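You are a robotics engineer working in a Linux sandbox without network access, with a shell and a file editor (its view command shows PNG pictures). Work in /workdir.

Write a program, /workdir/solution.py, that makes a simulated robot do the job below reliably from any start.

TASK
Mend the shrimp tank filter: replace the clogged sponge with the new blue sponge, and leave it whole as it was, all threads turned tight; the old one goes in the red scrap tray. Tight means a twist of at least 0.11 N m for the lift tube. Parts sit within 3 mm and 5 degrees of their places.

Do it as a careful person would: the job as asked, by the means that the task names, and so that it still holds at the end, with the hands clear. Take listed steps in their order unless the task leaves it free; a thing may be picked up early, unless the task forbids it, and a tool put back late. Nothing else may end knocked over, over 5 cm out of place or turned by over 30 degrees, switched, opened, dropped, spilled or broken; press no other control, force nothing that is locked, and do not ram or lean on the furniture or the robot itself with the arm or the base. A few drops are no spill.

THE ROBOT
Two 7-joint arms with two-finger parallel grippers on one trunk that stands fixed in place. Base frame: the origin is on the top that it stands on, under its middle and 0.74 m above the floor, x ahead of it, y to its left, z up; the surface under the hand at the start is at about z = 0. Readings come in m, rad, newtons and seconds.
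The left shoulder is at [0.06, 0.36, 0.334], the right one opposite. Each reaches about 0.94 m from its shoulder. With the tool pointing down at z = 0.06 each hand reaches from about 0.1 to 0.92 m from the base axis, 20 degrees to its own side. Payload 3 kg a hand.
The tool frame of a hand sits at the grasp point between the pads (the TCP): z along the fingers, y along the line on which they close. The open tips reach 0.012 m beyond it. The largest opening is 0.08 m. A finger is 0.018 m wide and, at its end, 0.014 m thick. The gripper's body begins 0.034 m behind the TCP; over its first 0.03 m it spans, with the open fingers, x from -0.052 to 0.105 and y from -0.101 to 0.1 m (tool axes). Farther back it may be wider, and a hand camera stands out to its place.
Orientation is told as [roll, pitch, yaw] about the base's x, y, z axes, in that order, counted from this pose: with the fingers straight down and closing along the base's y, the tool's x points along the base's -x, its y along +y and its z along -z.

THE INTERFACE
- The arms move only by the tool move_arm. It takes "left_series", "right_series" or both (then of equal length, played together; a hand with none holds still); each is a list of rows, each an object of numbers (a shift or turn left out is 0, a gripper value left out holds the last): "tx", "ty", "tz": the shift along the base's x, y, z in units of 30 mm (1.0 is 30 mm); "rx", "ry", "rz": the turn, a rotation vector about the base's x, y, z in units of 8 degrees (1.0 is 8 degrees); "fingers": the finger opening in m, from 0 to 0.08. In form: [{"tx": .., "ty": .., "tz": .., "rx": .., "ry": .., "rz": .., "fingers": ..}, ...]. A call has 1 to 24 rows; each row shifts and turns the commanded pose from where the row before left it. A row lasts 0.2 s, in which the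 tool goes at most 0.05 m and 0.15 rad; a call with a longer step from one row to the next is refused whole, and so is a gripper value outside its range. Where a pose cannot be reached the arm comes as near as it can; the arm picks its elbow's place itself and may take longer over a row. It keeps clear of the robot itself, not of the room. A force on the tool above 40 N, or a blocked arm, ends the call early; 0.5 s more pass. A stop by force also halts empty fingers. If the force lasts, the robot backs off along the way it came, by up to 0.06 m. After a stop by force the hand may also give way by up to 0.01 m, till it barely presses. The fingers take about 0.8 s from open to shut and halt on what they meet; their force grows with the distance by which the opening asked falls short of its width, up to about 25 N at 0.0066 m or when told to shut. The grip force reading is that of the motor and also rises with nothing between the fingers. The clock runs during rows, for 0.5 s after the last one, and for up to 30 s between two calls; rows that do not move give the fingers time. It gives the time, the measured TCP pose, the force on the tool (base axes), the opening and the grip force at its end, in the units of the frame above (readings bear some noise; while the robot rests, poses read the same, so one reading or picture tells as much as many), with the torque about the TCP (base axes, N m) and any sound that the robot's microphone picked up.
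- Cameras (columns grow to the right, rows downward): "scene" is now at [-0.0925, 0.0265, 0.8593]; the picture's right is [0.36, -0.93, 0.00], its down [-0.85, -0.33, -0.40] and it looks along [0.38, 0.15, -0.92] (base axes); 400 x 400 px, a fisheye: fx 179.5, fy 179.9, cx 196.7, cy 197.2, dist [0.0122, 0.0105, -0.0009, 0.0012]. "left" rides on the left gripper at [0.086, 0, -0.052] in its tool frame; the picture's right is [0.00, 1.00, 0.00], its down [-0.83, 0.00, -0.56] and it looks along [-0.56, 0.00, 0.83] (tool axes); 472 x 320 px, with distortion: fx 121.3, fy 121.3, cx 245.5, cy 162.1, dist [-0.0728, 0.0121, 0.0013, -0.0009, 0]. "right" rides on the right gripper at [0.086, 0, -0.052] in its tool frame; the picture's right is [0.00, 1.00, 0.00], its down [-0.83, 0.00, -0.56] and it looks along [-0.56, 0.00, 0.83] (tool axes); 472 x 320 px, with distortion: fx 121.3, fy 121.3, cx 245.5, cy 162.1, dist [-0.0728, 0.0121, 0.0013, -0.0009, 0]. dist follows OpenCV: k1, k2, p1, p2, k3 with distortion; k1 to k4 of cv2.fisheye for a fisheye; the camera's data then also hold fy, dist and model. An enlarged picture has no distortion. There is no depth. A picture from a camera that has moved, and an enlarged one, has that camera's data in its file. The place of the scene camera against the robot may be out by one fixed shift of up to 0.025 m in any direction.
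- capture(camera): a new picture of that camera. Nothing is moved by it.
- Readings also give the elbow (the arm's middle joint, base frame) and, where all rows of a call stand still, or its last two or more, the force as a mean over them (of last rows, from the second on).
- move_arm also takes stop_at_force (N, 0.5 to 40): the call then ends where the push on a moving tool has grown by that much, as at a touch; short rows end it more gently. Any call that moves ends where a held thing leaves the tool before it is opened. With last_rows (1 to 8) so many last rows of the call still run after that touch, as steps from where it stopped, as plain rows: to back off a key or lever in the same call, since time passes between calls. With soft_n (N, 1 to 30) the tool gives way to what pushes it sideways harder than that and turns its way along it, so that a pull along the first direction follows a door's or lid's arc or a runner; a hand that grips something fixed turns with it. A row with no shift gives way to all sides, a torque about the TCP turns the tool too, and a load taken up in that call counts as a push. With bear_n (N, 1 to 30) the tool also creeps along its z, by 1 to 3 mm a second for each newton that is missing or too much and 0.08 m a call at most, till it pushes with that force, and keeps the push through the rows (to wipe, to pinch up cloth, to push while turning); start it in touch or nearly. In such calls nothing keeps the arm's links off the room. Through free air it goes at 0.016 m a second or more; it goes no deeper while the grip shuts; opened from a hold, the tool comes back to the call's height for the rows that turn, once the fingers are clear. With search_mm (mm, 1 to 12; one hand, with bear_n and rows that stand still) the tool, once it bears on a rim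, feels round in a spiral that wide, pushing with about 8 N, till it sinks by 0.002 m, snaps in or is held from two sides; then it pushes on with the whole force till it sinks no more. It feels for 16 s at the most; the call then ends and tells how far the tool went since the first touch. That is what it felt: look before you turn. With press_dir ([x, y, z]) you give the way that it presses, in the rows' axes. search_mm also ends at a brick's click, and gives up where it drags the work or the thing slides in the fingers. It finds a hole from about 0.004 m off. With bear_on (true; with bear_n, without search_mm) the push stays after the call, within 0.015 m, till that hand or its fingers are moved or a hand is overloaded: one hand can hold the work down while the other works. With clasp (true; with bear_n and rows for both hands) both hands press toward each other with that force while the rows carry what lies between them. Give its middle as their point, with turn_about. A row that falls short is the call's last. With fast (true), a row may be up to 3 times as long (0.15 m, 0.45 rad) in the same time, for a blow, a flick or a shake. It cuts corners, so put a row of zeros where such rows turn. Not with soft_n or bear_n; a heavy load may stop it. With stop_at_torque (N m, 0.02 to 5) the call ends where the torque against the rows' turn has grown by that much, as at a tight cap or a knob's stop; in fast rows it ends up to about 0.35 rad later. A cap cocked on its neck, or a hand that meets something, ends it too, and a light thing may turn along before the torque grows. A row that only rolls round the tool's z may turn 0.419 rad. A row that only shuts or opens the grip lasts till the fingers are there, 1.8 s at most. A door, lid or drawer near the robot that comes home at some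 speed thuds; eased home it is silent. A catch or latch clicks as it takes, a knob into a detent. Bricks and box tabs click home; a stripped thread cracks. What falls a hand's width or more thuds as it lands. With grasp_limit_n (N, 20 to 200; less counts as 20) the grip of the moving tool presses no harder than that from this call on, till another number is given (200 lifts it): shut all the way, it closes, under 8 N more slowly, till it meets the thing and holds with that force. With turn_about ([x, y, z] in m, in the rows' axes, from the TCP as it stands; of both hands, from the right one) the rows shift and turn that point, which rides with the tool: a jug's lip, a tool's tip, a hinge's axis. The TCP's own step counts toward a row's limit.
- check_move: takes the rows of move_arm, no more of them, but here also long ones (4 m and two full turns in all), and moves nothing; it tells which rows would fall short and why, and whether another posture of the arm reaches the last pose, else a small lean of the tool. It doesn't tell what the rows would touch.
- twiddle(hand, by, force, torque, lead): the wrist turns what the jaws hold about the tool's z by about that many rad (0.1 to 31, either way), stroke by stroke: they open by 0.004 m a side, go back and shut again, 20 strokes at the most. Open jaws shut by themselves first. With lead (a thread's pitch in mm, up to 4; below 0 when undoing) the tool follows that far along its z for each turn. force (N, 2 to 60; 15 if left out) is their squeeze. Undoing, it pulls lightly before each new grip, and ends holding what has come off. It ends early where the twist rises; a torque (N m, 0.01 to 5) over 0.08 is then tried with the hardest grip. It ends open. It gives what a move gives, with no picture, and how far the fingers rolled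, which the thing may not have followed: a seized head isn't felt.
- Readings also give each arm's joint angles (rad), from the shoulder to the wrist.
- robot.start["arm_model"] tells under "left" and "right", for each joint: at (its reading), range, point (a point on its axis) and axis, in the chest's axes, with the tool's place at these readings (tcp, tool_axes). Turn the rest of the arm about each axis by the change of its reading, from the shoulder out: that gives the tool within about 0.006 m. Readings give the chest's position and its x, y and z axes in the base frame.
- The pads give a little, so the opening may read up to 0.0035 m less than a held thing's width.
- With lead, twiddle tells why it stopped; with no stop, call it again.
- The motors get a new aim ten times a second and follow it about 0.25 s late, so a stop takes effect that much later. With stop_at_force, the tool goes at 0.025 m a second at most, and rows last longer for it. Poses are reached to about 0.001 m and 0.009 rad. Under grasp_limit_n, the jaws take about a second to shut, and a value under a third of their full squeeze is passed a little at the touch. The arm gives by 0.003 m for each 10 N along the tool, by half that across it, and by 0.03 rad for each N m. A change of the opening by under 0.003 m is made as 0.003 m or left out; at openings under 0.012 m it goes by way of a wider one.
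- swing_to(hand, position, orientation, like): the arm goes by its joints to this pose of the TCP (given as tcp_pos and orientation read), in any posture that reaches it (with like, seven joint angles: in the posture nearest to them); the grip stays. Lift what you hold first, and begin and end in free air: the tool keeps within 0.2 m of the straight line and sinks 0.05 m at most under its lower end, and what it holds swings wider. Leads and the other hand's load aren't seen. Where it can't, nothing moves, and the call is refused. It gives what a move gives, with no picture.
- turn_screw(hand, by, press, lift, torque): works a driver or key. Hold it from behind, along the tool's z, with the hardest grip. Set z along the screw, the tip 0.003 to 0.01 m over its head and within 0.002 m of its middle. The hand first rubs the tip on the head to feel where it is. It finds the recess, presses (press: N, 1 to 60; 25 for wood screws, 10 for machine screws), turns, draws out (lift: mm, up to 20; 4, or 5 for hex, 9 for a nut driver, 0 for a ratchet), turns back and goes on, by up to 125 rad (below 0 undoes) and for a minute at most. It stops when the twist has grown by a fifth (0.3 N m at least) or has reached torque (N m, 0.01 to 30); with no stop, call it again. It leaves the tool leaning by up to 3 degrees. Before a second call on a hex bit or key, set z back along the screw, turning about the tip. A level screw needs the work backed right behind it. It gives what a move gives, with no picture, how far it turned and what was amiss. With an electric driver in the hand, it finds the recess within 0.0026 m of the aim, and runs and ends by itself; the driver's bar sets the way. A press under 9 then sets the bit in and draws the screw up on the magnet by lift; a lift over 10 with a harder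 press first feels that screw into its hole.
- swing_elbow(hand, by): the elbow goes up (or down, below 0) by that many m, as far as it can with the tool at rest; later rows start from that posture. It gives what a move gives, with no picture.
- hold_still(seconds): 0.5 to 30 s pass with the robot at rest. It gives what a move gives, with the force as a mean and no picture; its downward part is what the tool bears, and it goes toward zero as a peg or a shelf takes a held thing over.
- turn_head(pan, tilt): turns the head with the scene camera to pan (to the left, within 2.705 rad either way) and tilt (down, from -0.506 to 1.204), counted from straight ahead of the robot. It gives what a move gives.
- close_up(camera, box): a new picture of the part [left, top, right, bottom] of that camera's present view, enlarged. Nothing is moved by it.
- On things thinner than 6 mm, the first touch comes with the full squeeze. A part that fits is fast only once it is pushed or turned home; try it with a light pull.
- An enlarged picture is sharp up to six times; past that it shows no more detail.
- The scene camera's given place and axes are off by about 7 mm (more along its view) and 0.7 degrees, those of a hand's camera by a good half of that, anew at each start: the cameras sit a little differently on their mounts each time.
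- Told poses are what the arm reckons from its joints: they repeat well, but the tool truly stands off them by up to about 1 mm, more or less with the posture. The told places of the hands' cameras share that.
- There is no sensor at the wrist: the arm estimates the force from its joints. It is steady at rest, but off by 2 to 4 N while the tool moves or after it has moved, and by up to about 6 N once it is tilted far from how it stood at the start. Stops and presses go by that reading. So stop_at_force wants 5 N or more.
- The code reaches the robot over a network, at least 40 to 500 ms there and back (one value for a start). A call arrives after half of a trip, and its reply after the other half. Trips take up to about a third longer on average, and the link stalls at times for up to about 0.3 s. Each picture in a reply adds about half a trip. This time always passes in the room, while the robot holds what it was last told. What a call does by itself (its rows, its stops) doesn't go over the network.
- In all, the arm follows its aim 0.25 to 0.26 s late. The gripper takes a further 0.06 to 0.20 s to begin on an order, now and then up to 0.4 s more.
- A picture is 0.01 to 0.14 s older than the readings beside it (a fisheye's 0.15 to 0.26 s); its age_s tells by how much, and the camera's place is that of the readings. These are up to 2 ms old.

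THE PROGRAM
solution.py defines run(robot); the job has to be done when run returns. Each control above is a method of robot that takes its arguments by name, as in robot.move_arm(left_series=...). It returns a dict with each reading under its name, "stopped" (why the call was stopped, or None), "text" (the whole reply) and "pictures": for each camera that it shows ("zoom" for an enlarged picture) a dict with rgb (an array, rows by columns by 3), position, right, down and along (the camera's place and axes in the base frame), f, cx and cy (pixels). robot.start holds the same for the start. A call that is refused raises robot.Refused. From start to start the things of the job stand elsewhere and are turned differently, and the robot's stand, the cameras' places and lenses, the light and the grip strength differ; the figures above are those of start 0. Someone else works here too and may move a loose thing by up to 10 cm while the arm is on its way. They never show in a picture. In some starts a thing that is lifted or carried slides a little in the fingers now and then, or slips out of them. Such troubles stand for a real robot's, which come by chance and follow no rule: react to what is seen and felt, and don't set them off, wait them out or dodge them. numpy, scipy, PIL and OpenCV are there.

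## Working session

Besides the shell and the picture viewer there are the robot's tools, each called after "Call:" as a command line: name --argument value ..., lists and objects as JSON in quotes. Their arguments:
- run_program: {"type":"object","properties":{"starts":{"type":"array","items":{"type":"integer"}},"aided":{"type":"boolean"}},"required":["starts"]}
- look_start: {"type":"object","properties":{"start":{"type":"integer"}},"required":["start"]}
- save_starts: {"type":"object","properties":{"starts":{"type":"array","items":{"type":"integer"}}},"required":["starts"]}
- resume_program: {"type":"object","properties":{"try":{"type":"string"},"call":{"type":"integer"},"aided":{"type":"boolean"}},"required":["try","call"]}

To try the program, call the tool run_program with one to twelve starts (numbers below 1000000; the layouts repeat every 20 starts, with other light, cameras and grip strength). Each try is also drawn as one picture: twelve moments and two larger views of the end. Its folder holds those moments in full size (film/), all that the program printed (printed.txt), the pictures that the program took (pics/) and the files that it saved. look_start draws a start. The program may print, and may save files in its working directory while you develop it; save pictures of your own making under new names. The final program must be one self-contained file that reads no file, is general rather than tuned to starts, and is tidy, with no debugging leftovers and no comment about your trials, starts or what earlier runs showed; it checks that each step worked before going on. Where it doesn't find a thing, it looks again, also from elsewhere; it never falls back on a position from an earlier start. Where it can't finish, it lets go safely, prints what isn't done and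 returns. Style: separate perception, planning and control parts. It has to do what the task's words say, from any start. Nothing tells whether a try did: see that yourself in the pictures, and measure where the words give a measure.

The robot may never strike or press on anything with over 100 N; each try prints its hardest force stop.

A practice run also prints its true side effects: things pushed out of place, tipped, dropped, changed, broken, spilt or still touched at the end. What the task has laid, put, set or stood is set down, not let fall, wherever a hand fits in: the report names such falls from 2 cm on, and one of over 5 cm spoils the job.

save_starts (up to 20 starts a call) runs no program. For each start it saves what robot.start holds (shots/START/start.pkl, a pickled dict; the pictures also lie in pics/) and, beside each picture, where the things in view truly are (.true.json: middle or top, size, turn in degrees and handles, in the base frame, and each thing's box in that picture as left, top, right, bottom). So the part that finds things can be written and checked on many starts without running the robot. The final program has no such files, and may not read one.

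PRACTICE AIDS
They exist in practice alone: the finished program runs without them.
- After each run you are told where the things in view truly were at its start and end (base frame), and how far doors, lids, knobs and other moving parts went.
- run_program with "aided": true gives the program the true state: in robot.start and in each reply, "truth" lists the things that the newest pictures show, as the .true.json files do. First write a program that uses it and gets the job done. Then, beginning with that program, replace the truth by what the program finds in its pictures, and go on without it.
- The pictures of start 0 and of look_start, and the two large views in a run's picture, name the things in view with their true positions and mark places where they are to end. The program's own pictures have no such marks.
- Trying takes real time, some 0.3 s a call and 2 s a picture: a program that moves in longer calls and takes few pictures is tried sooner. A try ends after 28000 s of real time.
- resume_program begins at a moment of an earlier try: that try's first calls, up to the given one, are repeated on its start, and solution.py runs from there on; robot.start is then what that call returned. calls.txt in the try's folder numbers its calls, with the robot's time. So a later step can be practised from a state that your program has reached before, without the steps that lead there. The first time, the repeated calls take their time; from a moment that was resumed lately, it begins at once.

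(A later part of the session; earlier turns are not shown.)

```bash
cd /workdir && cat src/f_job.py
```

```text
PRESS = 0.0085  # aiming this far into the tube pushes the foot on the table with about 15 N, so that it cannot turn
SEAT_PRESS = 0.012  # the same near the seat, where the twist is greatest: about 20 N
PRESS_PER_GRIP = 0.0004  # m/N: a grip bears this much of it and can still turn the tube home
SPREAD = 0.28  # the share of that by which the pushing arm strays outward
SOFT_GRIP = 22  # N
FIRM_GRIP = 40  # N: up to this grip the fingers slip on the seated tube before the foot turns
ENTRY_TORQUE = 0.25  # N m: ends the first stroke if the thread does not take
SEAT_TORQUE = 0.35  # N m: the 0.11 that is asked, and more than the reading may be out by
TUBE_CLEAR = 0.04
NUDGES = [np.zeros(3)] + [r * level(a) for r, count in ((0.0008, 5), (0.0016, 9), (0.0026, 7))
                          for a in np.linspace(0, 2 * math.pi, count, endpoint=False)]


class Job(Hand):
    """The steps of the job. The next one is always chosen from what is known, so any can be taken again."""

    def __init__(self, robot):
        super().__init__(robot)
        self.robot = robot
        self.far_views = []
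        self.calibrated = False
        self.twists = None
        self.cocked = False
        self.checked = False

    def next_step(self):
        world, hold = self.world, self.world.hold
        if not world.mapped:
            return self.survey
        if not self.all_found():
            return self.search
        if not self.calibrated:
            return self.calibrate
        if hold and hold.part is OLD:
            return self.scrap
        if hold:
            due = world.scrapped() and world.fits_next(hold.part)
            return self.mount if due and fit_for_stem(world, hold) else self.park
        if TUBE in world.stack and (OLD in world.stack or self.cocked):
            return self.unscrew
        if UPTURNED in world.stack:
            return self.turn_over
        if world.next_to_take():
            return partial(self.take, world.next_to_take())
        if not world.tight:
            return self.tighten
        return None if self.checked else self.inspect

    # ---- getting to know the scene

    def survey(self):
        world, arms = self.world, self.arms
        arms.draw_in_left(world.left_shoulder)
        arms.stow_left(deg(-40))
        for k, pose in enumerate(LOOKOUTS + FURTHER_LOOKOUTS):
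            if (k < len(LOOKOUTS) or not self.all_found()) and self.visit(pose):
                wide = self.eye.wide()
                world.table.add(wide)
                self.spot_missing(wide)
                if world.filter is not None:
                    view, match = self.match_filter(world.filter, 0.016)
                    if match.score > GOOD_MATCH:
                        self.far_views.append(view)
        if not self.all_found():
            raise Setback("not everything is to be seen")
        world.draw_map()
        away = world.filter - world.left_shoulder
        arms.stow_left(math.atan2(away[1], away[0]))

    def search(self):
        world = self.world
        self.rise(max(0.0, 0.25 - self.arms.pos[2]), speed=0.12)
        bearing = world.bearing(world.filter)
        about = [Pose(world.filter + UP * 0.23, bearing + deg(turn), 0.0) for turn in (100, 190, 280)]
        for pose in [self.arms.aim, *about, *LOOKOUTS, *FURTHER_LOOKOUTS]:
            if self.visit(pose):
                wide = self.eye.wide()
                self.revise(wide)
                self.spot_missing(wide)
                if not world.filter_moved:
                    for part in world.missing():
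                        self.spot_on_stem(sides_of(part), wide)
                if self.all_found():
                    self.demand = SURE_MATCH
                    return
        self.demand = CLEAR_MATCH
        raise Setback("not everything is to be seen")

    def calibrate(self):
        """Looks at the filter from all round, to learn how the camera sits on the hand."""
        world = self.world
        low, high = self.twist_range()
        views = []
        for heading in (high, (low + high) / 2, low):
            if not self.visit(Pose(world.filter + UP * 0.225, heading, 0.0)):
                raise Setback("there is no way round the filter")
            world.table.add(self.eye.wide())
            views.append(self.eye.close(world.filter_bodies(), 0.012))
        mount, matches = fit_mount(views + self.far_views, world.filter_bodies())
        if min(match.score for match in matches[:3]) < GOOD_MATCH:
            world.filter_moved, self.far_views = True, []
            raise Setback("the views of the filter do not agree")
        self.eye.mount, world.filter, self.calibrated = mount, matches[2].body.pos * [1, 1, 0], True
        for wide, _ in world.table.layers[::-1]:
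            wide.seat_camera(mount)
            world.tray = world.table.find_tray(wide) or world.tray
        world.draw_map()

    def twist_range(self):
        """The least and the greatest heading between which the hand can turn the tube."""
        world = self.world
        if self.twists is None or span(self.twists[0], world.filter) > 0.012:
            tried = world.bearing(world.filter) + np.radians(np.arange(95, 346, 10))
            poses = [placing(usual_hold(TUBE), world.filter + UP * TUBE.seat, heading) for heading in tried]
            labels, count = ndimage.label([
                world.clearance(placed_points(hand_points(TUBE.grip.wide), pose), (FOOT,)) > 0.003
                and self.route(raised(pose, 0.06), [pose]) is not None for pose in poses])
            run = tried[labels == np.bincount(labels[labels > 0]).argmax()] if count else []
            if len(run) < 5:
                raise Setback("there is no room to turn the tube")
            self.twists = world.filter, run[0] + deg(5), run[-1] - deg(5)
        return self.twists[1:]

    # ---- the thread

    def measure_tube(self):
        """Measures where the stem is and how far up its thread the tube stands."""
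        world = self.world
        match = self.match_on_stem(self.check_filter(), TUBE, TUBE.seat + world.tube_rise)
        if match.score < GOOD_MATCH:
            world.stack.remove(TUBE)
            raise Setback("the tube is not on the stem")
        world.tube_rise = match.body.pos[2] - TUBE.seat

    def grip_tube(self, heading, limit=FULL_GRIP):
        """Takes a new grip on the tube, true to the stem's axis."""
        world, arms = self.world, self.arms

        def pose():
            return placing(usual_hold(TUBE), world.filter + UP * (TUBE.seat + world.tube_rise), heading)

        if np.linalg.norm(arms.pos - pose().pos) > 0.008:
            if not self.visit(raised(pose(), 0.055)):
                raise Setback("there is no way to the tube")
            arms.fingers(TUBE.grip.wide)
            self.measure_tube()
            self.go(raised(pose(), 0.055))
            self.lower(pose())
        else:
            self.go(pose()._replace(heading=arms.aim.heading))
            self.go(pose(), spin=1.9)
        self.measure_tube()
        if span(arms.pos, world.filter) > 0.0006:
            self.go(pose(), within=0.0007)
        arms.fingers(0.0, limit)
        if not self.jaws_fit(TUBE):
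            raise Setback("the fingers have missed the tube")

    def twist(self, heading, spin, press=PRESS, **options):
        """Turns the gripped tube along its thread, with a push that keeps the foot still.

        Tells whether it was stopped, and how far the push has slid the fingers down the tube.
        """
        world, arms = self.world, self.arms
        hold, start, height = world.hold or usual_hold(TUBE), arms.aim, arms.pos[2]
        foot = start.pos + tool_axes(start.heading, start.tilt) @ hold.offset
        foot = foot - press * (UP + SPREAD * level(world.bearing(world.filter)))
        path = np.linspace(start.heading, heading, 2 + int(abs(heading - start.heading) / spin / ROW_TIME))
        poses = [placing(hold, foot + UP * THREAD_LEAD * (h - start.heading), h) for h in path]
        stop = arms.line(poses[0], speed=0.025) or arms.play(poses[1:], **options)
        if not stop:
            arms.line(poses[-1]._replace(pos=arms.pos + UP * 0.0003))
        travel = THREAD_LEAD * (arms.aim.heading - start.heading)
        world.tube_rise = np.clip(world.tube_rise + travel, -0.001, THREAD_LENGTH)
        return bool(stop), height + travel - arms.pos[2]

    def let_go_of_tube(self):
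        self.arms.fingers(TUBE_CLEAR, self.arms.limit)
        self.arms.sync()
        self.world.hold = None

    def unscrew(self):
        """Screws the tube off. If it has dropped back on the thread it binds, until it is turned in a little."""
        world, arms = self.world, self.arms
        low, high = self.twist_range()
        world.tight = False
        needed = (THREAD_LENGTH - world.tube_rise) / THREAD_LEAD + deg(100)
        for stroke in range(1, math.ceil((needed + deg(1000)) / (high - low)) + 1):
            binding = stroke == 1 and world.tube_rise > THREAD_LENGTH - 0.002
            self.grip_tube(low + deg(30) * binding)
            load = arms.weigh()
            if binding:
                self.twist(low, 0.4, stop_at_torque=SEAT_TORQUE)
            stopped, _ = self.twist(high, 1.2)
            if not stopped and stroke * (high - low) > needed and self.tube_comes_off(load):
                return
            self.let_go_of_tube()
        raise Setback("the tube does not come off")

    def tube_comes_off(self, load):
        """Pulls lightly, and goes on to lift the tube if the filter neither weighs on it nor comes along."""
        world, arms = self.world, self.arms
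        start = arms.aim
        arms.line(raised(start, 0.004), speed=0.01)
        if arms.weigh() > load - 4.0:
            arms.line(raised(start, 0.012), speed=0.02)
            world.stack.remove(TUBE)
            world.hold = usual_hold(TUBE)
            bodies = world.filter_bodies()
            view = self.eye.close(bodies, 0.006)
            down, up = (fit_level(view, moved(bodies, UP * lift), 0.003, self.held()) for lift in (0.0, 0.010))
            if down.score > up.score:
                self.cocked = False
                self.lift_clear()
                return True
            world.stack.append(TUBE)
        arms.line(start, speed=0.01)
        return False

    def screw_on(self, low):
        """One stroke down the thread. Tells whether it stalled: the twist rose, or the fingers slipped."""
        world, arms = self.world, self.arms
        if world.hold:
            self.twist(low, 0.65, PRESS / 2, stop_at_torque=ENTRY_TORQUE)
            return False
        seat_press = np.clip(PRESS_PER_GRIP * arms.squeeze, PRESS, SEAT_PRESS)
        while arms.aim.heading > low + deg(3):
            free = max(deg(40), (world.tube_rise - 0.0012) / THREAD_LEAD)
            spin, press = (0.65, PRESS) if world.tube_rise > 0.002 else (0.4, seat_press)
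            stopped, slid = self.twist(max(low, arms.aim.heading - free), spin, press, stop_at_torque=SEAT_TORQUE)
            if stopped or slid > 0.0015:
                return True
        return False

    def tighten(self):
        """Screws the tube down until it is seen to be seated, has stalled, and stalls at once in two new grips."""
        world, arms = self.world, self.arms
        low, high = self.twist_range()
        idle, stalls = 0.0, 0
        for _ in range(10 + math.ceil(deg(2500) / (high - low))):
            if not world.hold:
                self.grip_tube(high, FIRM_GRIP)
            before, start = world.tube_rise, arms.aim.heading
            stalled = self.screw_on(low)
            swept = start - arms.aim.heading
            stalls = stalls + 1 if stalled and swept < deg(45) else int(stalled)
            self.let_go_of_tube()
            self.measure_tube()
            idle = idle + swept if before - world.tube_rise < 0.4 * swept * THREAD_LEAD else 0.0
            if world.tube_rise < 0.003 and (stalls > 2 or idle > deg(600)):
                world.tight = True
                self.rise(0.055)
                return
            if stalls > 2 or idle > deg(700):
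                break
        self.cocked = True
        raise Setback("the tube does not run down its thread")

    # ---- taking and leaving

    def lower(self, pose):
        if not self.line(pose, stop_at_force=8):
            self.world.blocked.append(pose)
            raise Setback("the hand met something on its way down")
        self.go(pose)

    def touch_down(self, pose):
        """Lowers the held part, gently at the last, until it rests at about this pose."""
        if not self.line(raised(pose, 0.004), stop_at_force=8) and self.arms.pos[2] > pose.pos[2] + 0.008:
            raise Setback(f"the {self.world.hold.part.name} met something on its way down")
        self.line(raised(pose, -0.001 if self.world.hold.part.soft else -0.002), speed=0.005, stop_at_force=6)

    def release(self, rise):
        part, self.world.hold = self.world.hold.part, None
        self.arms.fingers(release_opening(part))
        self.rise(rise)

    def lift_clear(self):
        """Lifts the held part clear of the stem or the table, and sees that it is still there."""
        for _ in range(3):
            (body,) = self.held()
            floor = STEM_TOP + 0.01 if span(body.pos, self.world.filter) < 0.03 else 0.02
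            short = floor - hull_points(body)[:, 2].min()
            if short > 0:
                self.rise(short, speed=0.04)
            self.check_hold()
            if short < 0.003:
                return

    def measure(self, part, reach, shaded=False):
        """Looks where exactly a part is. In the hand's shadow it may be enough to see that its place is not bare."""
        world, body = self.world, self.world.body_of(part)
        if part in world.stack:
            self.check_filter()
            return
        if world.on_stem(body.pos):
            side, match = part, self.match_on_stem(self.eye.close([body], reach), part, body.pos[2])
        else:
            side, match = self.match_part(part, middle(part, body), reach)
        if shaded and match.score < GOOD_MATCH:
            self.review()
            return
        del world.loose[part]
        if match.score < GOOD_MATCH:
            raise Setback(f"the {part.name} is not where it was")
        world.loose[side] = match.body
        if side is not part:
            raise Setback(f"the {part.name} lies the other way up")

    def close_in(self, part, options, opening):
        """Brings the open jaws round a part, by eye, and tells whether there was a way."""
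        world, body = self.world, self.world.body_of(part)
        on_stem = world.on_stem(body.pos)
        rise = max(0.05, STEM_TOP + 0.01 - body.pos[2]) if on_stem else 0.05
        poses = rank_poses(world, options, closing_points(opening), rise, (part, FOOT) if on_stem else (part,))
        pose = self.approach(poses, rise, opening)
        if pose is None:
            return False
        self.arms.fingers(opening)
        self.review()
        for height, reach in [(rise, 0.014)] + [(0.0, 0.008)] * (not on_stem):
            self.measure(part, reach, shaded=not height)
            last, body = body, world.body_of(part)
            shift, alike = middle(part, body) - middle(part, last), body.axes[:, 2] @ last.axes[:, 2]
            if np.linalg.norm(shift) > reach or (abs(alike) if part.soft else alike) < math.cos(deg(12)):
                raise Setback(f"the {part.name} has moved")
            if height or span(shift, 0) > 0.002:
                pose = pose._replace(pos=pose.pos + shift * [1, 1, 0])
                self.go(raised(pose, height), within=0.0008)
                self.lower(pose)
        return True

    def take(self, part):
        """Picks a part up. If it is hemmed in, it or else a neighbour is first moved away."""
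        world, body = self.world, self.world.body_of(part)
        if world.on_stem(body.pos):
            if self.pick_up(part):
                return
        elif any(self.pick_up(other) or self.drag_clear(other) for other in [part, *world.neighbours(part)]):
            return
        elif part is OLD and world.in_tray(middle(part, body)):
            world.laid_in_tray = True
            return
        else:
            world.forget(part)
        raise Setback(f"there is no way to the {part.name}")

    def pick_up(self, part):
        """Takes a part so that it can be stood upright, and tells whether there was a way."""
        world, arms, body = self.world, self.arms, self.world.body_of(part)
        on_stem = world.on_stem(body.pos)
        options = [option for hold in holds_for(part, on_stem) for option in upright_options(world, hold, body.pos)]
        if lean_of(body) > UPRIGHT or not self.close_in(part, options, part.grip.wide):
            if on_stem or not self.close_in(part, stand_up_options(world, part, body), part.grip.wide):
                return False
        if part.soft and on_stem:
            arms.pinch(SLIDING_GRIP)
        else:
            arms.fingers(part.grip.shut if part.soft else 0.0)
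        hold = hold_of(part, world.body_of(part), arms.pos, arms.frame)
        world.forget(part)
        if not (part.soft or self.jaws_fit(part)):
            raise Setback(f"the fingers have missed the {part.name}")
        world.hold = hold
        if part.soft and on_stem:
            self.draw_off(arms.aim)
        self.lift_clear()
        return True

    def drag_clear(self, part):
        """Moves a part in whatever grip can be had to a place with more room, and tells whether there was a way."""
        world, arms = self.world, self.arms
        if not self.close_in(part, dragging_options(world, part, world.loose[part]), 0.08):
            return False
        arms.fingers(0.0, SOFT_GRIP)
        depth = max(0.017, arms.pos[2] - hull_points(world.loose[part])[:, 2].min())
        world.cramped.append(arms.pos)
        world.forget(part)
        self.rise(0.04)
        pose = self.hover_over_free_spot(Hold(part, -depth * arms.frame[2], arms.aim.tilt), 0.08)
        self.line(pose, stop_at_force=6)
        arms.fingers(0.08)
        self.rise(0.05)
        return True

    def turn_over(self):
        """Takes the upturned plate off the stem from the side, so that the hand can swing it nearly right way up."""
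        world, arms = self.world, self.arms
        self.take(UPTURNED)
        world.hold = hold_of(PLATE, upended(UPTURNED, self.held()[0], PLATE.shape), arms.pos, arms.frame)

    def draw_off(self, start):
        """Draws a sponge up the shank in a grip too light to clamp it there, and takes it firmly on the shoulder."""
        world, arms, part = self.world, self.arms, self.world.hold.part
        for _ in range(4):
            short = SHOULDER + 0.011 - self.held()[0].pos[2]
            if arms.squeeze > CLAMPING:
                break
            if short < 0.009:
                drawn = arms.aim
                self.line(on_shoulder(world, drawn.heading), speed=0.02)
                arms.fingers(part.grip.shut)
                self.line(drawn, speed=0.02)
                if arms.squeeze < CLAMPING:
                    return
                break
            self.line(raised(arms.aim, short), speed=0.08)
            self.check_hold()
        arms.line(start, stop_at_force=8)
        world.hold = None
        raise Setback(f"the {part.name} clings to the stem")

    def set_down(self, pose):
        """Sets the held part down from where it hovers over a pose, and sees where it has come to stand."""
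        world, part = self.world, self.world.hold.part
        spot = held_body(resting_hold(world.hold), pose.pos, tool_axes(pose.heading, pose.tilt)).pos
        self.review()
        self.check_hold()
        pose = placing(resting_hold(world.hold), spot, pose.heading)
        upright = abs(pose.tilt - world.hold.tilt) < deg(20)
        self.go(raised(pose, max(0.01, self.arms.pos[2] - pose.pos[2])))
        self.touch_down(pose)
        self.release(0.05)
        if part is OLD:
            world.laid_in_tray = world.in_tray(spot)
        if upright:
            world.loose[part] = standing(part.shape, spot)
            self.measure(part, 0.008)

    def hover_over_free_spot(self, hold, opening):
        for spot in free_spots(self.world, hold.part):
            poses = rank_poses(self.world, upright_options(self.world, hold, spot), self.cloud(opening), 0.03)
            pose = self.approach(poses, 0.03, opening)
            if pose is not None:
                return pose
        raise Setback(f"there is no place for the {hold.part.name}")

    def park(self):
        hold = resting_hold(self.world.hold)
        self.set_down(self.hover_over_free_spot(hold, release_opening(hold.part)))

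    def scrap(self):
        world, opening = self.world, release_opening(OLD)
        poses = rank_poses(world, tray_options(world, resting_hold(world.hold)), self.cloud(opening), 0.0, least=0.001)
        pose = self.approach(poses, 0.045)
        if pose is not None:
            self.set_down(pose)
        elif abs(world.hold.tilt) > deg(25):
            self.park()
        else:
            raise Setback("there is no way into the tray")

    def feel_down(self, heading, top, bottom):
        """Takes the held part's underside down the stem between two heights, trying round about if it catches."""
        world = self.world
        for nudge in NUDGES:
            self.go(placing(world.hold, world.filter + nudge + UP * top, heading), within=0.0007, speed=0.02)
            goal = placing(world.hold, world.filter + nudge + UP * bottom, heading)
            free = self.line(goal, speed=0.01, stop_at_force=6)
            if world.hold.part.soft or not free:
                self.check_hold()
            if free and self.held()[0].pos[2] < bottom + 0.0035:
                return nudge
            self.rise(max(0.0, top - self.held()[0].pos[2]), speed=0.02)
            if not fit_for_stem(world, world.hold):
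                break
        raise Setback(f"the {world.hold.part.name} does not go on the stem")

    def lead_down(self, heading):
        """Eases the grip on a sponge while it rests on the stem's shoulder, and wiggles it on and down the shank."""
        world, arms, hold = self.world, self.arms, self.world.hold
        arms.line(on_shoulder(world, heading), speed=0.02)
        arms.fingers(SLIDING_GRIP)
        sway = 0.0012 * level(heading + math.pi / 2)
        arms.play([placing(hold, world.filter + sway * math.sin(k * math.pi / 2) + UP * (SHOULDER - 0.001 * k), heading)
                   for k in range(9)])
        match = self.match_hold()
        if match.score > GOOD_MATCH + 0.05 and match.body.pos[2] < SHOULDER - 0.003 and arms.squeeze < CLAMPING:
            seat = placing(hold, world.filter + UP * hold.part.seat, heading)
            for _ in range(3):
                if arms.line(seat, stop_at_force=8) != "slip":
                    break

    def mount(self):
        world, arms, part = self.world, self.arms, self.world.hold.part
        above = STEM_TOP + 0.008
        rise = above - part.seat
        options = upright_options(world, world.hold, world.filter + UP * part.seat)
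        if part is TUBE:
            options = [(placing(world.hold, world.filter + UP * part.seat, self.twist_range()[1]), 0.0)]
        poses = rank_poses(world, options, hand_points(release_opening(part)), rise, (FOOT,))
        pose = next((p for p in varied(poses) if self.route(raised(p, rise), [p]) is not None), None)
        if pose is None:
            raise Setback(f"there is no way to the stem for the {part.name}")
        hover = raised(pose, rise)
        sidesteps = [0.06 * level(pose.heading + deg(a)) for a in (180, 135, 225, 90, 270)] if part.soft else []
        if not any(self.visit(hover._replace(pos=hover.pos + step)) for step in sidesteps + [np.zeros(3)]):
            raise Setback(f"there is no way to the stem for the {part.name}")
        self.check_hold()
        self.review()
        self.check_filter()
        if not self.visit(placing(world.hold, world.filter + UP * above, pose.heading)):
            raise Setback(f"there is no way to the stem for the {part.name}")
        self.check_hold()
        if not fit_for_stem(world, world.hold):
            return
        if part is TUBE:
            nudge = self.feel_down(pose.heading, above, STEM_TOP - 0.0025)
            self.touch_down(placing(world.hold, world.filter + nudge + UP * (part.seat + THREAD_LENGTH), pose.heading))
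            world.stack.append(TUBE)
            world.tube_rise = THREAD_LENGTH
            return self.tighten()
        if part.soft:
            self.feel_down(pose.heading, above, SHOULDER + 0.006)
            self.lead_down(pose.heading)
        else:
            nudge = self.feel_down(pose.heading, above, SHOULDER - 0.007)
            self.touch_down(placing(world.hold, world.filter + nudge + UP * part.seat, pose.heading))
        self.release(max(0.03, pose.pos[2] + rise - arms.pos[2]))
        self.spot_on_stem([part])
        if part not in world.stack:
            raise Setback(f"the {part.name} is not in its place")

    # ---- the end, and setbacks

    def inspect(self):
        """Stands clear, and sees that the filter is whole and the clogged sponge still in the tray."""
        if not any(self.visit(pose) for pose in LOOKOUTS):
            raise Setback("there is no way to stand clear")
        self.review()
        self.check_filter()
        self.checked = True

    def back_off(self):
        """After a setback: frees the hand and lifts it to where it can look about."""
        world, arms = self.world, self.arms
        arms.sync()
        if world.hold and (world.hold.part in world.stack or (world.hold.part.soft and arms.squeeze > CLAMPING)):
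            world.hold = None
        if world.hold:
            self.lift_clear()
            return
        arms.fingers(min(0.08, max(0.05, arms.opening + 0.016)))
        near_filter = world.filter is not None and span(arms.pos, world.filter) < 0.06
        self.rise(max(0.0, (0.225 if near_filter else 0.11) - arms.pos[2]))

    def undone(self):
        world = self.world
        left = [] if world.scrapped() else ["the clogged sponge is not in the scrap tray"]
        left += [f"the {part.name} is not in its place" for part in REBUILT if part not in world.stack]
        return left + ([] if world.tight else ["the lift tube is not tightened over the new sponge"])

    def give_up(self):
        """Leaves nothing in the hand."""
        try:
            self.back_off()
            if self.world.hold:
                self.park()
        except (Setback, self.robot.Refused):
            self.arms.sync()
            if self.world.hold:
                self.arms.line(raised(self.arms.aim, 0.002 - hull_points(self.held()[0])[:, 2].min()), stop_at_force=6)
                self.arms.fingers(0.08)
                self.arms.line(raised(self.arms.aim, 0.08))

    def do(self):
        setbacks, shaken = Counter(), False
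        for _ in range(200):
            step = self.back_off if shaken else self.next_step()
            if step is None or max(setbacks.values(), default=0) > 8:
                break
            try:
                step()
                shaken = False
            except (Setback, self.robot.Refused) as setback:
                print(f"Setback: {setback}.")
                setbacks[str(setback)] += 1
                shaken = True
        if self.undone():
            self.give_up()
            print("Not done: " + "; ".join(self.undone()) + ".")
        else:
            print("The filter is mended and the clogged sponge is in the scrap tray.")


def run(robot):
    Job(robot).do()
```

```bash
cd /workdir && cat src/a_head.py src/d_arm.py src/e_look.py
```

```text
"""Mends the shrimp tank filter with the right arm.

The lift tube is unscrewed, the top plate and the white sponge are laid aside, the clogged sponge goes
into the scrap tray, and the filter is built up again round the blue sponge and screwed tight.
Everything is found with the right hand's camera. Lengths are in m, angles in rad, in the base frame.
"""
import math
from collections import Counter, namedtuple
from functools import partial
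from itertools import islice

import cv2
import numpy as np
from scipy import ndimage
from scipy.optimize import least_squares
from scipy.spatial.transform import Rotation

# ======================================================================================
# The things and the hand
# ======================================================================================

UP = np.array([0.0, 0.0, 1.0])
deg = math.radians

# A turned shape about its z axis. Solids are (bore, radius, bottom, top), rims (radius, height).
Shape = namedtuple("Shape", "solids rims")
# How a part is taken: the TCP's height over its underside and distance short of its axis, the hand's
# tilt, the opening to come with, and the opening while it is carried.
Grip = namedtuple("Grip", "height short tilt wide shut")
# A part of the filter; seat is the height of its underside when it is in its place.
Part = namedtuple("Part", "name colour radius height seat soft shape grip")
# A shape in the room: the middle of its underside, and its axes as columns.
Body = namedtuple("Body", "shape pos axes")
# The hand: the TCP, the azimuth of the tool's x, and the fingers' tilt from straight down toward it.
Pose = namedtuple("Pose", "pos heading tilt")
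# The scrap tray: its middle on the table and the azimuth of its long side.
Tray = namedtuple("Tray", "pos azimuth")

BORE = 0.009
STEM_TOP = 0.136
SHOULDER = 0.120
THREAD_LEAD = 0.003 / (2 * math.pi)
THREAD_LENGTH = 0.009
TRAY_HALF = np.array([0.07, 0.06])
TRAY_RIM, TRAY_FLOOR = 0.03, 0.004
SLIDING_GRIP = 0.0506  # the opening that holds a sponge without clamping it on the stem


def sponge(name, colour, height, seat, grip_height):
    low, high = 0.001, height - 0.001
    shape = Shape(((BORE, 0.028, low, high),), ((0.028, low), (0.028, high), (BORE, 0.0), (BORE, height)))
    return Part(name, colour, 0.028, height, seat, True, shape, Grip(grip_height, 0.003, deg(45), 0.08, 0.046))


OLD = sponge("clogged sponge", "brown", 0.036, 0.044, 0.021)
NEW = sponge("blue sponge", "blue", 0.036, 0.044, 0.021)
WHITE = sponge("white sponge", "white", 0.026, 0.080, 0.018)
PLATE = Part("top plate", "dark", 0.028, 0.016, 0.106, False,
             Shape(((BORE, 0.028, 0.0, 0.004), (BORE, 0.015, 0.004, 0.016)),
                   ((0.028, 0.0), (0.028, 0.004), (0.015, 0.016), (BORE, 0.016))),
             Grip(0.0185, 0.0, 0.0, 0.06, 0.029))
UPTURNED = PLATE._replace(shape=Shape(((BORE, 0.015, 0.0, 0.012), (BORE, 0.028, 0.012, 0.016)),
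                                      ((0.015, 0.0), (0.028, 0.012), (0.028, 0.016), (BORE, 0.016))),
                          grip=Grip(0.019, 0.0, 0.0, 0.08, 0.055))
TUBE = Part("lift tube", "green", 0.016, 0.070, 0.122, False,
            Shape(((0.0, 0.016, 0.0, 0.0175), (0.0, 0.0105, 0.0175, 0.070)),
                  ((0.016, 0.0), (0.016, 0.0175), (0.0105, 0.070), (0.0075, 0.070))),
            Grip(0.048, 0.0, 0.0, 0.05, 0.020))
FOOT = Shape(((0.0, 0.0575, 0.004, 0.0065), (0.0, 0.028, 0.020, 0.040), (0.0, 0.008, 0.040, SHOULDER),
              (0.0, 0.0057, SHOULDER, 0.135)),
             ((0.0575, 0.0065), (0.028, 0.040), (0.008, SHOULDER), (0.0051, STEM_TOP)))
REBUILT = (NEW, WHITE, PLATE, TUBE)


class Setback(Exception):
    """A step went wrong in a way that a new look and a new attempt may mend."""


def sides_of(part):
    """The ways up in which a part may be found, as far as they differ."""
    return (PLATE, UPTURNED) if part in (PLATE, UPTURNED) else (part,)


def wrap(angle):
    return (angle + math.pi) % (2 * math.pi) - math.pi


def level(azimuth):
    return np.array([math.cos(azimuth), math.sin(azimuth), 0.0])


def turned(rotvec):
    return Rotation.from_rotvec(rotvec).as_matrix()


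def span(a, b):
    """The distance between points as seen from above."""
    return np.linalg.norm((np.asarray(a) - b)[..., :2], axis=-1)


def tool_axes(heading, tilt):
    x = math.cos(tilt) * level(heading) + math.sin(tilt) * UP
    z = math.sin(tilt) * level(heading) - math.cos(tilt) * UP
    return np.column_stack([x, np.cross(z, x), z])


def standing(shape, pos):
    return Body(shape, np.asarray(pos, float), np.eye(3))


def middle(part, body):
    return body.pos + body.axes[:, 2] * part.height / 2


def upended(part, body, shape):
    """The same body, described from its other end."""
    return Body(shape, body.pos + body.axes[:, 2] * part.height, body.axes * [-1, 1, -1])


def lean_of(body):
    return math.acos(np.clip(body.axes[2, 2], -1, 1))


def hull_points(body):
    """Points all round the outside of a body."""
    a = np.linspace(0, 2 * math.pi, 16, endpoint=False)
    rings = [np.c_[r * np.cos(a), r * np.sin(a), np.full(len(a), z)]
             for _, r, bottom, top in body.shape.solids for z in (bottom, (bottom + top) / 2, top)]
    return body.pos + np.vstack(rings) @ body.axes.T


def beyond_rim(tray, points):
    """How far outside the tray's rim points lie, as seen from above."""
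    sides = np.column_stack([level(tray.azimuth), level(tray.azimuth + math.pi / 2)])
    return (np.abs((points - tray.pos) @ sides) - TRAY_HALF).max(-1)


def hand_boxes(opening):
    """Boxes round the fingers, palm, camera and wrist, as x, y and z ranges in the tool frame."""
    half = opening / 2
    boxes = []
    for side in (-1, 1):
        boxes.append(((-0.009, 0.009), sorted((side * half, side * (half + 0.014))), (-0.010, 0.012)))
        boxes.append(((-0.011, 0.011), sorted((side * half, side * (half + 0.028))), (-0.034, -0.010)))
    boxes += [((-0.020, 0.020), (-0.103, 0.103), (-0.060, -0.034)),
              ((-0.030, 0.030), (-0.103, 0.103), (-0.100, -0.060)),
              ((-0.052, -0.028), (-0.017, 0.017), (-0.085, -0.047)),
              ((0.020, 0.073), (-0.015, 0.015), (-0.085, -0.060)),
              ((0.073, 0.108), (-0.022, 0.022), (-0.085, -0.049)),
              ((-0.046, 0.046), (-0.090, 0.090), (-0.140, -0.100)),
              ((-0.060, 0.060), (-0.060, 0.060), (-0.270, -0.140))]
    return np.array(boxes)



# ======================================================================================
# Control
# ======================================================================================

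FINGERS_DOWN = np.diag([-1.0, 1.0, -1.0])
ROW_TIME = 0.2
FULL_GRIP = 200
TOUCHING = 0.5  # N: empty jaws at rest squeeze less than this
CLAMPING = 9.0  # N: a squeeze over this tells that the jaws have met something hard


def row(shift, turn=(0.0, 0.0, 0.0)):
    values = np.r_[shift / 0.03, np.degrees(turn) / 8]
    return dict(zip(("tx", "ty", "tz", "rx", "ry", "rz"), map(float, values)))


def kind_of_stop(text):
    if not text:
        return None
    return "slip" if "left the tool" in text else "torque" if "torque" in text else "push"


class Arms:
    """Moves the right hand by poses, and keeps the left arm out of its way."""

    def __init__(self, robot):
        self.robot = robot
        self.reading = robot.start
        self.limit = FULL_GRIP
        self.sync(math.pi)

    @property
    def pos(self):
        return np.array(self.reading["right_tcp_pos"])

    @property
    def frame(self):
        return Rotation.from_euler("xyz", self.reading["right_orientation"]).as_matrix() @ FINGERS_DOWN

    @property
    def opening(self):
        return self.reading["right_opening"]

    @property
    def squeeze(self):
        return self.reading["right_finger_force"]

    def weigh(self):
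        """The upward force on the hand at rest."""
        self.reading = self.robot.hold_still(seconds=0.5)
        return self.reading.get("right_mean force", self.reading["right_force"])[2]

    def sync(self, near=None):
        """Takes the measured pose as the one aimed at, with the heading counted from near."""
        near = self.aim.heading if near is None else near
        frame = self.aim_frame = self.frame
        self.aim = Pose(self.pos, near + wrap(math.atan2(frame[0, 1], -frame[1, 1]) - near),
                        math.atan2(frame[2, 0], -frame[2, 2]))

    def rows_through(self, poses):
        rows, pos, frame = [], self.aim.pos, self.aim_frame
        for pose in poses:
            new = tool_axes(pose.heading, pose.tilt)
            rows.append(row(pose.pos - pos, Rotation.from_matrix(new @ frame.T).as_rotvec()))
            pos, frame = pose.pos, new
        return rows

    def can_reach(self, poses):
        steps = []
        for a, b in zip([self.aim] + poses, poses):
            count = 1 + int(turn_between(a, b) / 2.0)
            steps += [between(a, b, (k + 1) / count) for k in range(count)]
        try:
            return "fall short" not in self.robot.check_move(right_series=self.rows_through(steps))["text"]
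        except self.robot.Refused:
            return False

    def play(self, poses, **options):
        """Runs through poses, a row each, and tells the kind of stop if there was one."""
        for first in range(0, len(poses), 24):
            batch = poses[first:first + 24]
            self.reading = self.robot.move_arm(right_series=self.rows_through(batch), **options)
            if self.reading["stopped"]:
                self.sync((self.aim.heading + batch[-1].heading) / 2)
                return kind_of_stop(self.reading["stopped"])
            self.aim, self.aim_frame = batch[-1], tool_axes(batch[-1].heading, batch[-1].tilt)
        return None

    def line(self, goal, speed=0.16, spin=0.65, **options):
        seconds = max(np.linalg.norm(goal.pos - self.aim.pos) / speed, turn_between(goal, self.aim) / spin)
        count = 1 + int(seconds / ROW_TIME)
        steps = np.r_[0.4, np.ones(count), 0.4] if count > 3 else np.ones(count)
        return self.play([between(self.aim, goal, u) for u in np.cumsum(steps) / steps.sum()], **options)

    def miss(self, goal):
        """How far the hand is from a pose, in distance and in angle."""
        turn = Rotation.from_matrix(tool_axes(goal.heading, goal.tilt) @ self.frame.T).magnitude()
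        return np.linalg.norm(goal.pos - self.pos), turn

    def fingers(self, opening, limit=FULL_GRIP):
        options = {} if limit == self.limit else {"grasp_limit_n": limit}
        rows = [{"fingers": float(np.clip(opening, 0.0, 0.08))}]
        self.limit = limit
        for _ in range(3):
            self.reading = self.robot.move_arm(right_series=rows, **options)
            if not self.reading["stopped"]:
                return
            self.reading = self.robot.hold_still(seconds=0.8)
            self.sync()
            if abs(self.opening - opening) < 0.002:
                return

    def pinch(self, opening):
        """Shuts lightly to an exact opening. Where the jaws miss it, it tries again and asks less of them."""
        asked = opening
        for ease in np.linspace(0, 1, 16) ** 2:
            self.fingers(asked)
            error = self.opening - opening
            if abs(error) < 0.0008 + 0.0012 * ease and self.squeeze < 3.0 + 2.0 * ease:
                return
            asked -= np.clip(error, -0.0002, 0.0002)
            self.fingers(opening + 0.016)
        raise Setback("the jaws do not stop at the opening asked")

    def draw_in_left(self, shoulder):
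        shift = shoulder + [0.30, -0.03, 0.17] - self.reading["left_tcp_pos"]
        count = 1 + int(np.linalg.norm(shift) / 0.03)
        self.reading = self.robot.move_arm(left_series=[row(shift / count)] * count)

    def stow_left(self, azimuth):
        """Stands the left arm upright, with its narrow side toward an azimuth."""
        model = self.robot.start["arm_model"]["left"]
        joints = [-azimuth, -0.25, 0.0, 0.7, 0.0, 1.9, 0.0]
        frame, pos = np.array(model["tool_axes"]).T, np.array(model["tcp"])
        for k in reversed(range(7)):
            turn = turned(np.array(model["axis"][k]) * (joints[k] - model["at"][k]))
            frame, pos = turn @ frame, turn @ (pos - model["point"][k]) + model["point"][k]
        try:
            self.reading = self.robot.swing_to(
                hand="left", position=(pos + self.robot.start["chest position"]).tolist(),
                orientation=Rotation.from_matrix(frame @ FINGERS_DOWN).as_euler("xyz").tolist(), like=joints)
        except self.robot.Refused as refusal:
            print(f"The left arm stays where it is: {refusal}")


class Eye:
    """Takes pictures with the right hand's camera."""

    def __init__(self, robot, arms):
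        self.robot, self.arms = robot, arms
        self.mount = np.zeros(6)
        self.first = self.view(robot.start["pictures"]["right"])

    def view(self, picture):
        return View(picture, self.arms.pos, self.arms.frame, self.arms.opening, self.mount)

    def wide(self):
        return self.view(self.robot.capture(camera="right")["pictures"]["right"])

    def close(self, bodies, margin):
        """An enlarged view of bodies and a margin round them."""
        points = np.vstack([hull_points(body) for body in bodies])
        points = (points[:, None] + margin * np.vstack([np.eye(3)[:2], -np.eye(3)[:2]])).reshape(-1, 3)
        first = self.first
        first.seat_camera(self.mount)
        pixels = first.project(first.tool_pos + (points - self.arms.pos) @ self.arms.frame @ first.tool_frame.T)
        low, high = np.clip(pixels.min(0), 0, first.size), np.clip(pixels.max(0), 0, first.size)
        half = first.size / 2 * np.clip(1.1 * ((high - low) / first.size).max(), 1 / 6, 0.99)
        centre = np.clip((low + high) / 2, half, first.size - half)
        box = [int(v) for v in np.r_[centre - half, centre + half]]
        return self.view(self.robot.close_up(camera="right", box=box)["pictures"]["zoom"])


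FAINT_MATCH, GOOD_MATCH, CLEAR_MATCH, SURE_MATCH = 0.4, 0.55, 0.62, 0.7
LOOKOUTS = [Pose(np.array([0.40, 0.12, 0.36]), deg(135), deg(15)),
            Pose(np.array([0.36, 0.09, 0.36]), deg(225), deg(15)),
            Pose(np.array([0.24, 0.10, 0.36]), deg(225), deg(15))]
FURTHER_LOOKOUTS = [Pose(np.array([0.42, -0.15, 0.33]), deg(135), deg(25)),
                    Pose(np.array([0.33, 0.20, 0.33]), deg(150), deg(30)),
                    Pose(np.array([0.25, 0.02, 0.33]), deg(170), deg(35))]


class Hand:
    """Safe moves of the right hand, and the looks that keep the world's picture true."""

    def __init__(self, robot):
        self.arms = Arms(robot)
        self.eye = Eye(robot, self.arms)
        self.world = World(robot.start)
        self.demand = SURE_MATCH

    # ---- moving

    def cloud(self, opening=None):
        return hand_points(max(self.arms.opening, opening or 0.0), self.world.hold)

    def line(self, goal, **options):
        """A straight move; tells whether it got there without a touch. A felt slip is checked by eye."""
        for _ in range(6):
            stop = self.arms.line(goal, **options)
            if stop != "slip":
                return stop is None
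            if self.world.hold:
                self.check_hold()
        raise Setback("the grip keeps slipping")

    def go(self, goal, within=0.0012, **options):
        for _ in range(4):
            if not self.line(goal, **options):
                raise Setback("the hand met something")
            distance, turn = self.arms.miss(goal)
            if distance < within and turn < 0.012:
                return
            self.arms.sync()
        if distance > 0.004 or turn > 0.03:
            raise Setback("the arm fell short")

    def route(self, goal, then=(), opening=None):
        """A clear route to a pose which the arm can follow, and from there through further poses, or None."""
        for route in islice(clear_routes(self.world, self.arms.aim, goal, self.cloud(opening)), 4):
            if self.arms.can_reach([*route, goal, *then]):
                return route
        return None

    def follow(self, route):
        for pose in route:
            self.go(pose, within=0.002, speed=0.12)

    def visit(self, goal):
        """Goes to a pose if there is a way, and tells whether there was."""
        route = self.route(goal)
        self.follow(route or [])
        return route is not None

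    def approach(self, poses, rise, opening=None):
        """Goes to hover over the first of the poses that the arm can reach, and returns it, or None."""
        for pose in varied(poses):
            route = self.route(raised(pose, rise), [pose], opening)
            if route is not None:
                self.follow(route)
                return pose
        return None

    def rise(self, height, speed=0.06):
        """Goes straight up, as far as the arm can."""
        self.arms.sync()
        while height > 0.02 and not self.arms.can_reach([raised(self.arms.aim, height)]):
            height -= 0.02
        self.go(raised(self.arms.aim, height), within=0.003, speed=speed)

    # ---- looking

    def held(self):
        hold = self.world.hold
        return [held_body(hold, self.arms.pos, self.arms.frame)] if hold else []

    def jaws_fit(self, part):
        """Whether the jaws stand as wide as a hard part is where it is gripped."""
        return abs(self.arms.opening - part.grip.shut) < 0.004

    def match_hold(self):
        part, (guess,) = self.world.hold.part, self.held()
        view = self.eye.close([guess], 0.006)
        stem = [standing(FOOT, self.world.filter)]
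        near = fit_held(view, part, guess, stem)
        if near.score > SURE_MATCH + 0.05:
            return near
        far = fit_held(view, part, guess, stem, wide=True)
        return far if far.score > max(near.score + 0.03, SURE_MATCH) else near

    def check_hold(self):
        """Sees that the part is still in the hand, and how it sits there now."""
        world, arms = self.world, self.arms
        hold, (guess,) = world.hold, self.held()
        part, match = hold.part, self.match_hold()
        enough = FAINT_MATCH if arms.squeeze > TOUCHING else CLEAR_MATCH
        if not (match.score > enough if part.soft else any(map(self.jaws_fit, sides_of(part)))):
            world.hold = None
            raise Setback(f"the {part.name} has slipped from the hand")
        if match.score > GOOD_MATCH:
            world.hold = hold_of(part, match.body, arms.pos, arms.frame)
            if abs(world.hold.tilt - hold.tilt) < deg(7 if part.soft else 1.5):
                (body,) = moved([guess], middle(part, match.body) - middle(part, guess))
                world.hold = hold_of(part, body, arms.pos, arms.frame)

    def match_filter(self, pos, reach):
        bodies, blockers = self.world.filter_bodies(pos), [*self.world.loose.values(), *self.held()]
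        view = self.eye.close(bodies, reach)
        return view, fit_level(view, bodies, reach, blockers)

    def check_filter(self, reach=0.006):
        """Measures the filter's place anew and returns the view."""
        view, match = self.match_filter(self.world.filter, reach)
        if match.score < GOOD_MATCH:
            self.world.filter_moved = True
            raise Setback("the filter is not where it was")
        self.world.filter = match.body.pos * [1, 1, 0]
        return view

    def match_part(self, part, spot, reach):
        """Looks for a part near a spot. Returns it, as the way up that it lies, and its match."""
        spot = self.world.floor_under(spot, part)
        view = self.eye.close([standing(part.shape, spot)], reach + (0.025 if part is TUBE else 0.005))
        blockers = self.world.bodies([part]) + self.held()
        matches = [(side, fit_loose(view, side, spot, reach, blockers)) for side in sides_of(part)]
        return max(matches, key=lambda found: found[1].score + 0.07 * (found[0] is part))

    def match_on_stem(self, view, part, height):
        """Measures a part that should sit on the stem at about this height."""
        guess = standing(part.shape, self.world.filter + UP * height)
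        blockers = [b for b in self.world.filter_bodies() if b.shape is not part.shape]
        shifts = shift_grid(0.004, 0.0005, UP)
        guess = moved([guess], shifts[edge_scores(view, [guess], shifts, 0.0005, blockers).argmax()])[0]
        return fit_level(view, [guess], 0.002, blockers, rise=0.002)

    def spot_filter(self, wide):
        world = self.world
        spots = [spot for spot in world.table.spots(wide, "grey", 0.05, 0.01)
                 if wide.shows(hull_points(standing(FOOT, spot))).mean() > 0.5]
        matches = [fit_level(wide, world.filter_bodies(spot), 0.05, self.held()) for spot in spots[:10]]
        for rough in sorted(matches, key=lambda m: -m.score)[:3]:
            if rough.score > 0.4:
                _, match = self.match_filter(rough.body.pos, 0.01)
                if match.score > GOOD_MATCH:
                    world.filter, world.filter_moved = match.body.pos * [1, 1, 0], False
                    return

    def share(self, wide, colour, part, body):
        """How much of a body's place a wide view shows in that colour; nothing if the place is mostly hidden."""
        world, centre = self.world, middle(part, body)
        core = centre + 0.55 * (hull_points(body) - centre)
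        seen = wide.shows(core, world.bodies([part]) + self.held())
        return world.table.coloured(wide, colour, core[seen]).mean() if seen.mean() > 0.45 else 0.0

    def believable(self, wide, part, body):
        """Whether a body is well in view, of the part's colour, and on the free top beside the other things."""
        world, centre = self.world, middle(part, body)[None]
        return (wide.shows(hull_points(body)).mean() > 0.75 and self.share(wide, part.colour, part, body) > 0.3
                and (not world.mapped or world.table.room_at(centre)[0] > 0.005)
                and all(body_gap(other, centre) > 0.004 for other in world.bodies()))

    def spot_part(self, wide, part):
        world = self.world
        spots = world.table.spots(wide, part.colour, part.radius, min(part.height / 2, 0.02), world.bodies())
        perches = [world.floor_under(body.pos, part) for body in world.loose.values()]
        perches = [spot for spot in perches if self.share(wide, part.colour, part, standing(part.shape, spot)) > 0.3]
        for spot in [*spots[span(spots, world.right_shoulder) < REACH][:4], *perches]:
            side, match = self.match_part(part, spot, 0.03 if part is TUBE else 0.016)
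            if match.score > self.demand and self.believable(wide, side, match.body):
                world.loose[side] = match.body
                return

    def spot_on_stem(self, sides, wide=None):
        """Looks whether a part is on the stem, one of these ways up, in its place or caught above it.

        With a wide view, its colour has to show there too.
        """
        world, part = self.world, sides[0]
        if not world.fits_next(part):
            return
        view = self.eye.close(world.filter_bodies() + [standing(part.shape, world.filter + UP * STEM_TOP)], 0.004)
        heights = (part.seat + THREAD_LENGTH,) if part is TUBE else (part.seat, SHOULDER, STEM_TOP - 0.005)
        matches = [(side, self.match_on_stem(view, side, height)) for side in sides for height in heights]
        for side, match in sorted(matches, key=lambda found: -found[1].score):
            above = match.body.pos[2] - side.seat
            coloured = wide is None or self.share(wide, side.colour, side, match.body) > 0.3
            if match.score > CLEAR_MATCH and coloured and above > (-0.005 if side.soft else -0.003):
                if side is TUBE:
                    world.tube_rise = above
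                if side is TUBE or above < 0.005:
                    world.stack.append(side)
                else:
                    world.loose[side] = match.body
                return

    def all_found(self):
        world = self.world
        return not (world.filter_moved or world.tray is None or world.missing())

    def spot_missing(self, wide):
        world = self.world
        world.tray = world.tray or world.table.find_tray(wide)
        if world.filter_moved or self.demand < SURE_MATCH:
            self.spot_filter(wide)
        for part in world.missing():
            self.spot_part(wide, part)

    def revise(self, wide):
        """Corrects the places of loose things that a wide view belies, and tells whether there were any."""
        world, before = self.world, self.world.places()
        for part, body in list(world.loose.items()):
            if self.share(wide, "bare", part, body) > 0.6:
                del world.loose[part]
                self.spot_part(wide, part)
        if world.tray is not None and world.table.belies(wide, world.tray, world.bodies() + self.held()):
            world.tray = world.table.find_tray(wide)
        after = world.places()
        return any(name not in after or span(after[name], place) > 0.005 for name, place in before.items())

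    def review(self):
        if self.revise(self.eye.wide()):
            raise Setback("something has been moved")
```

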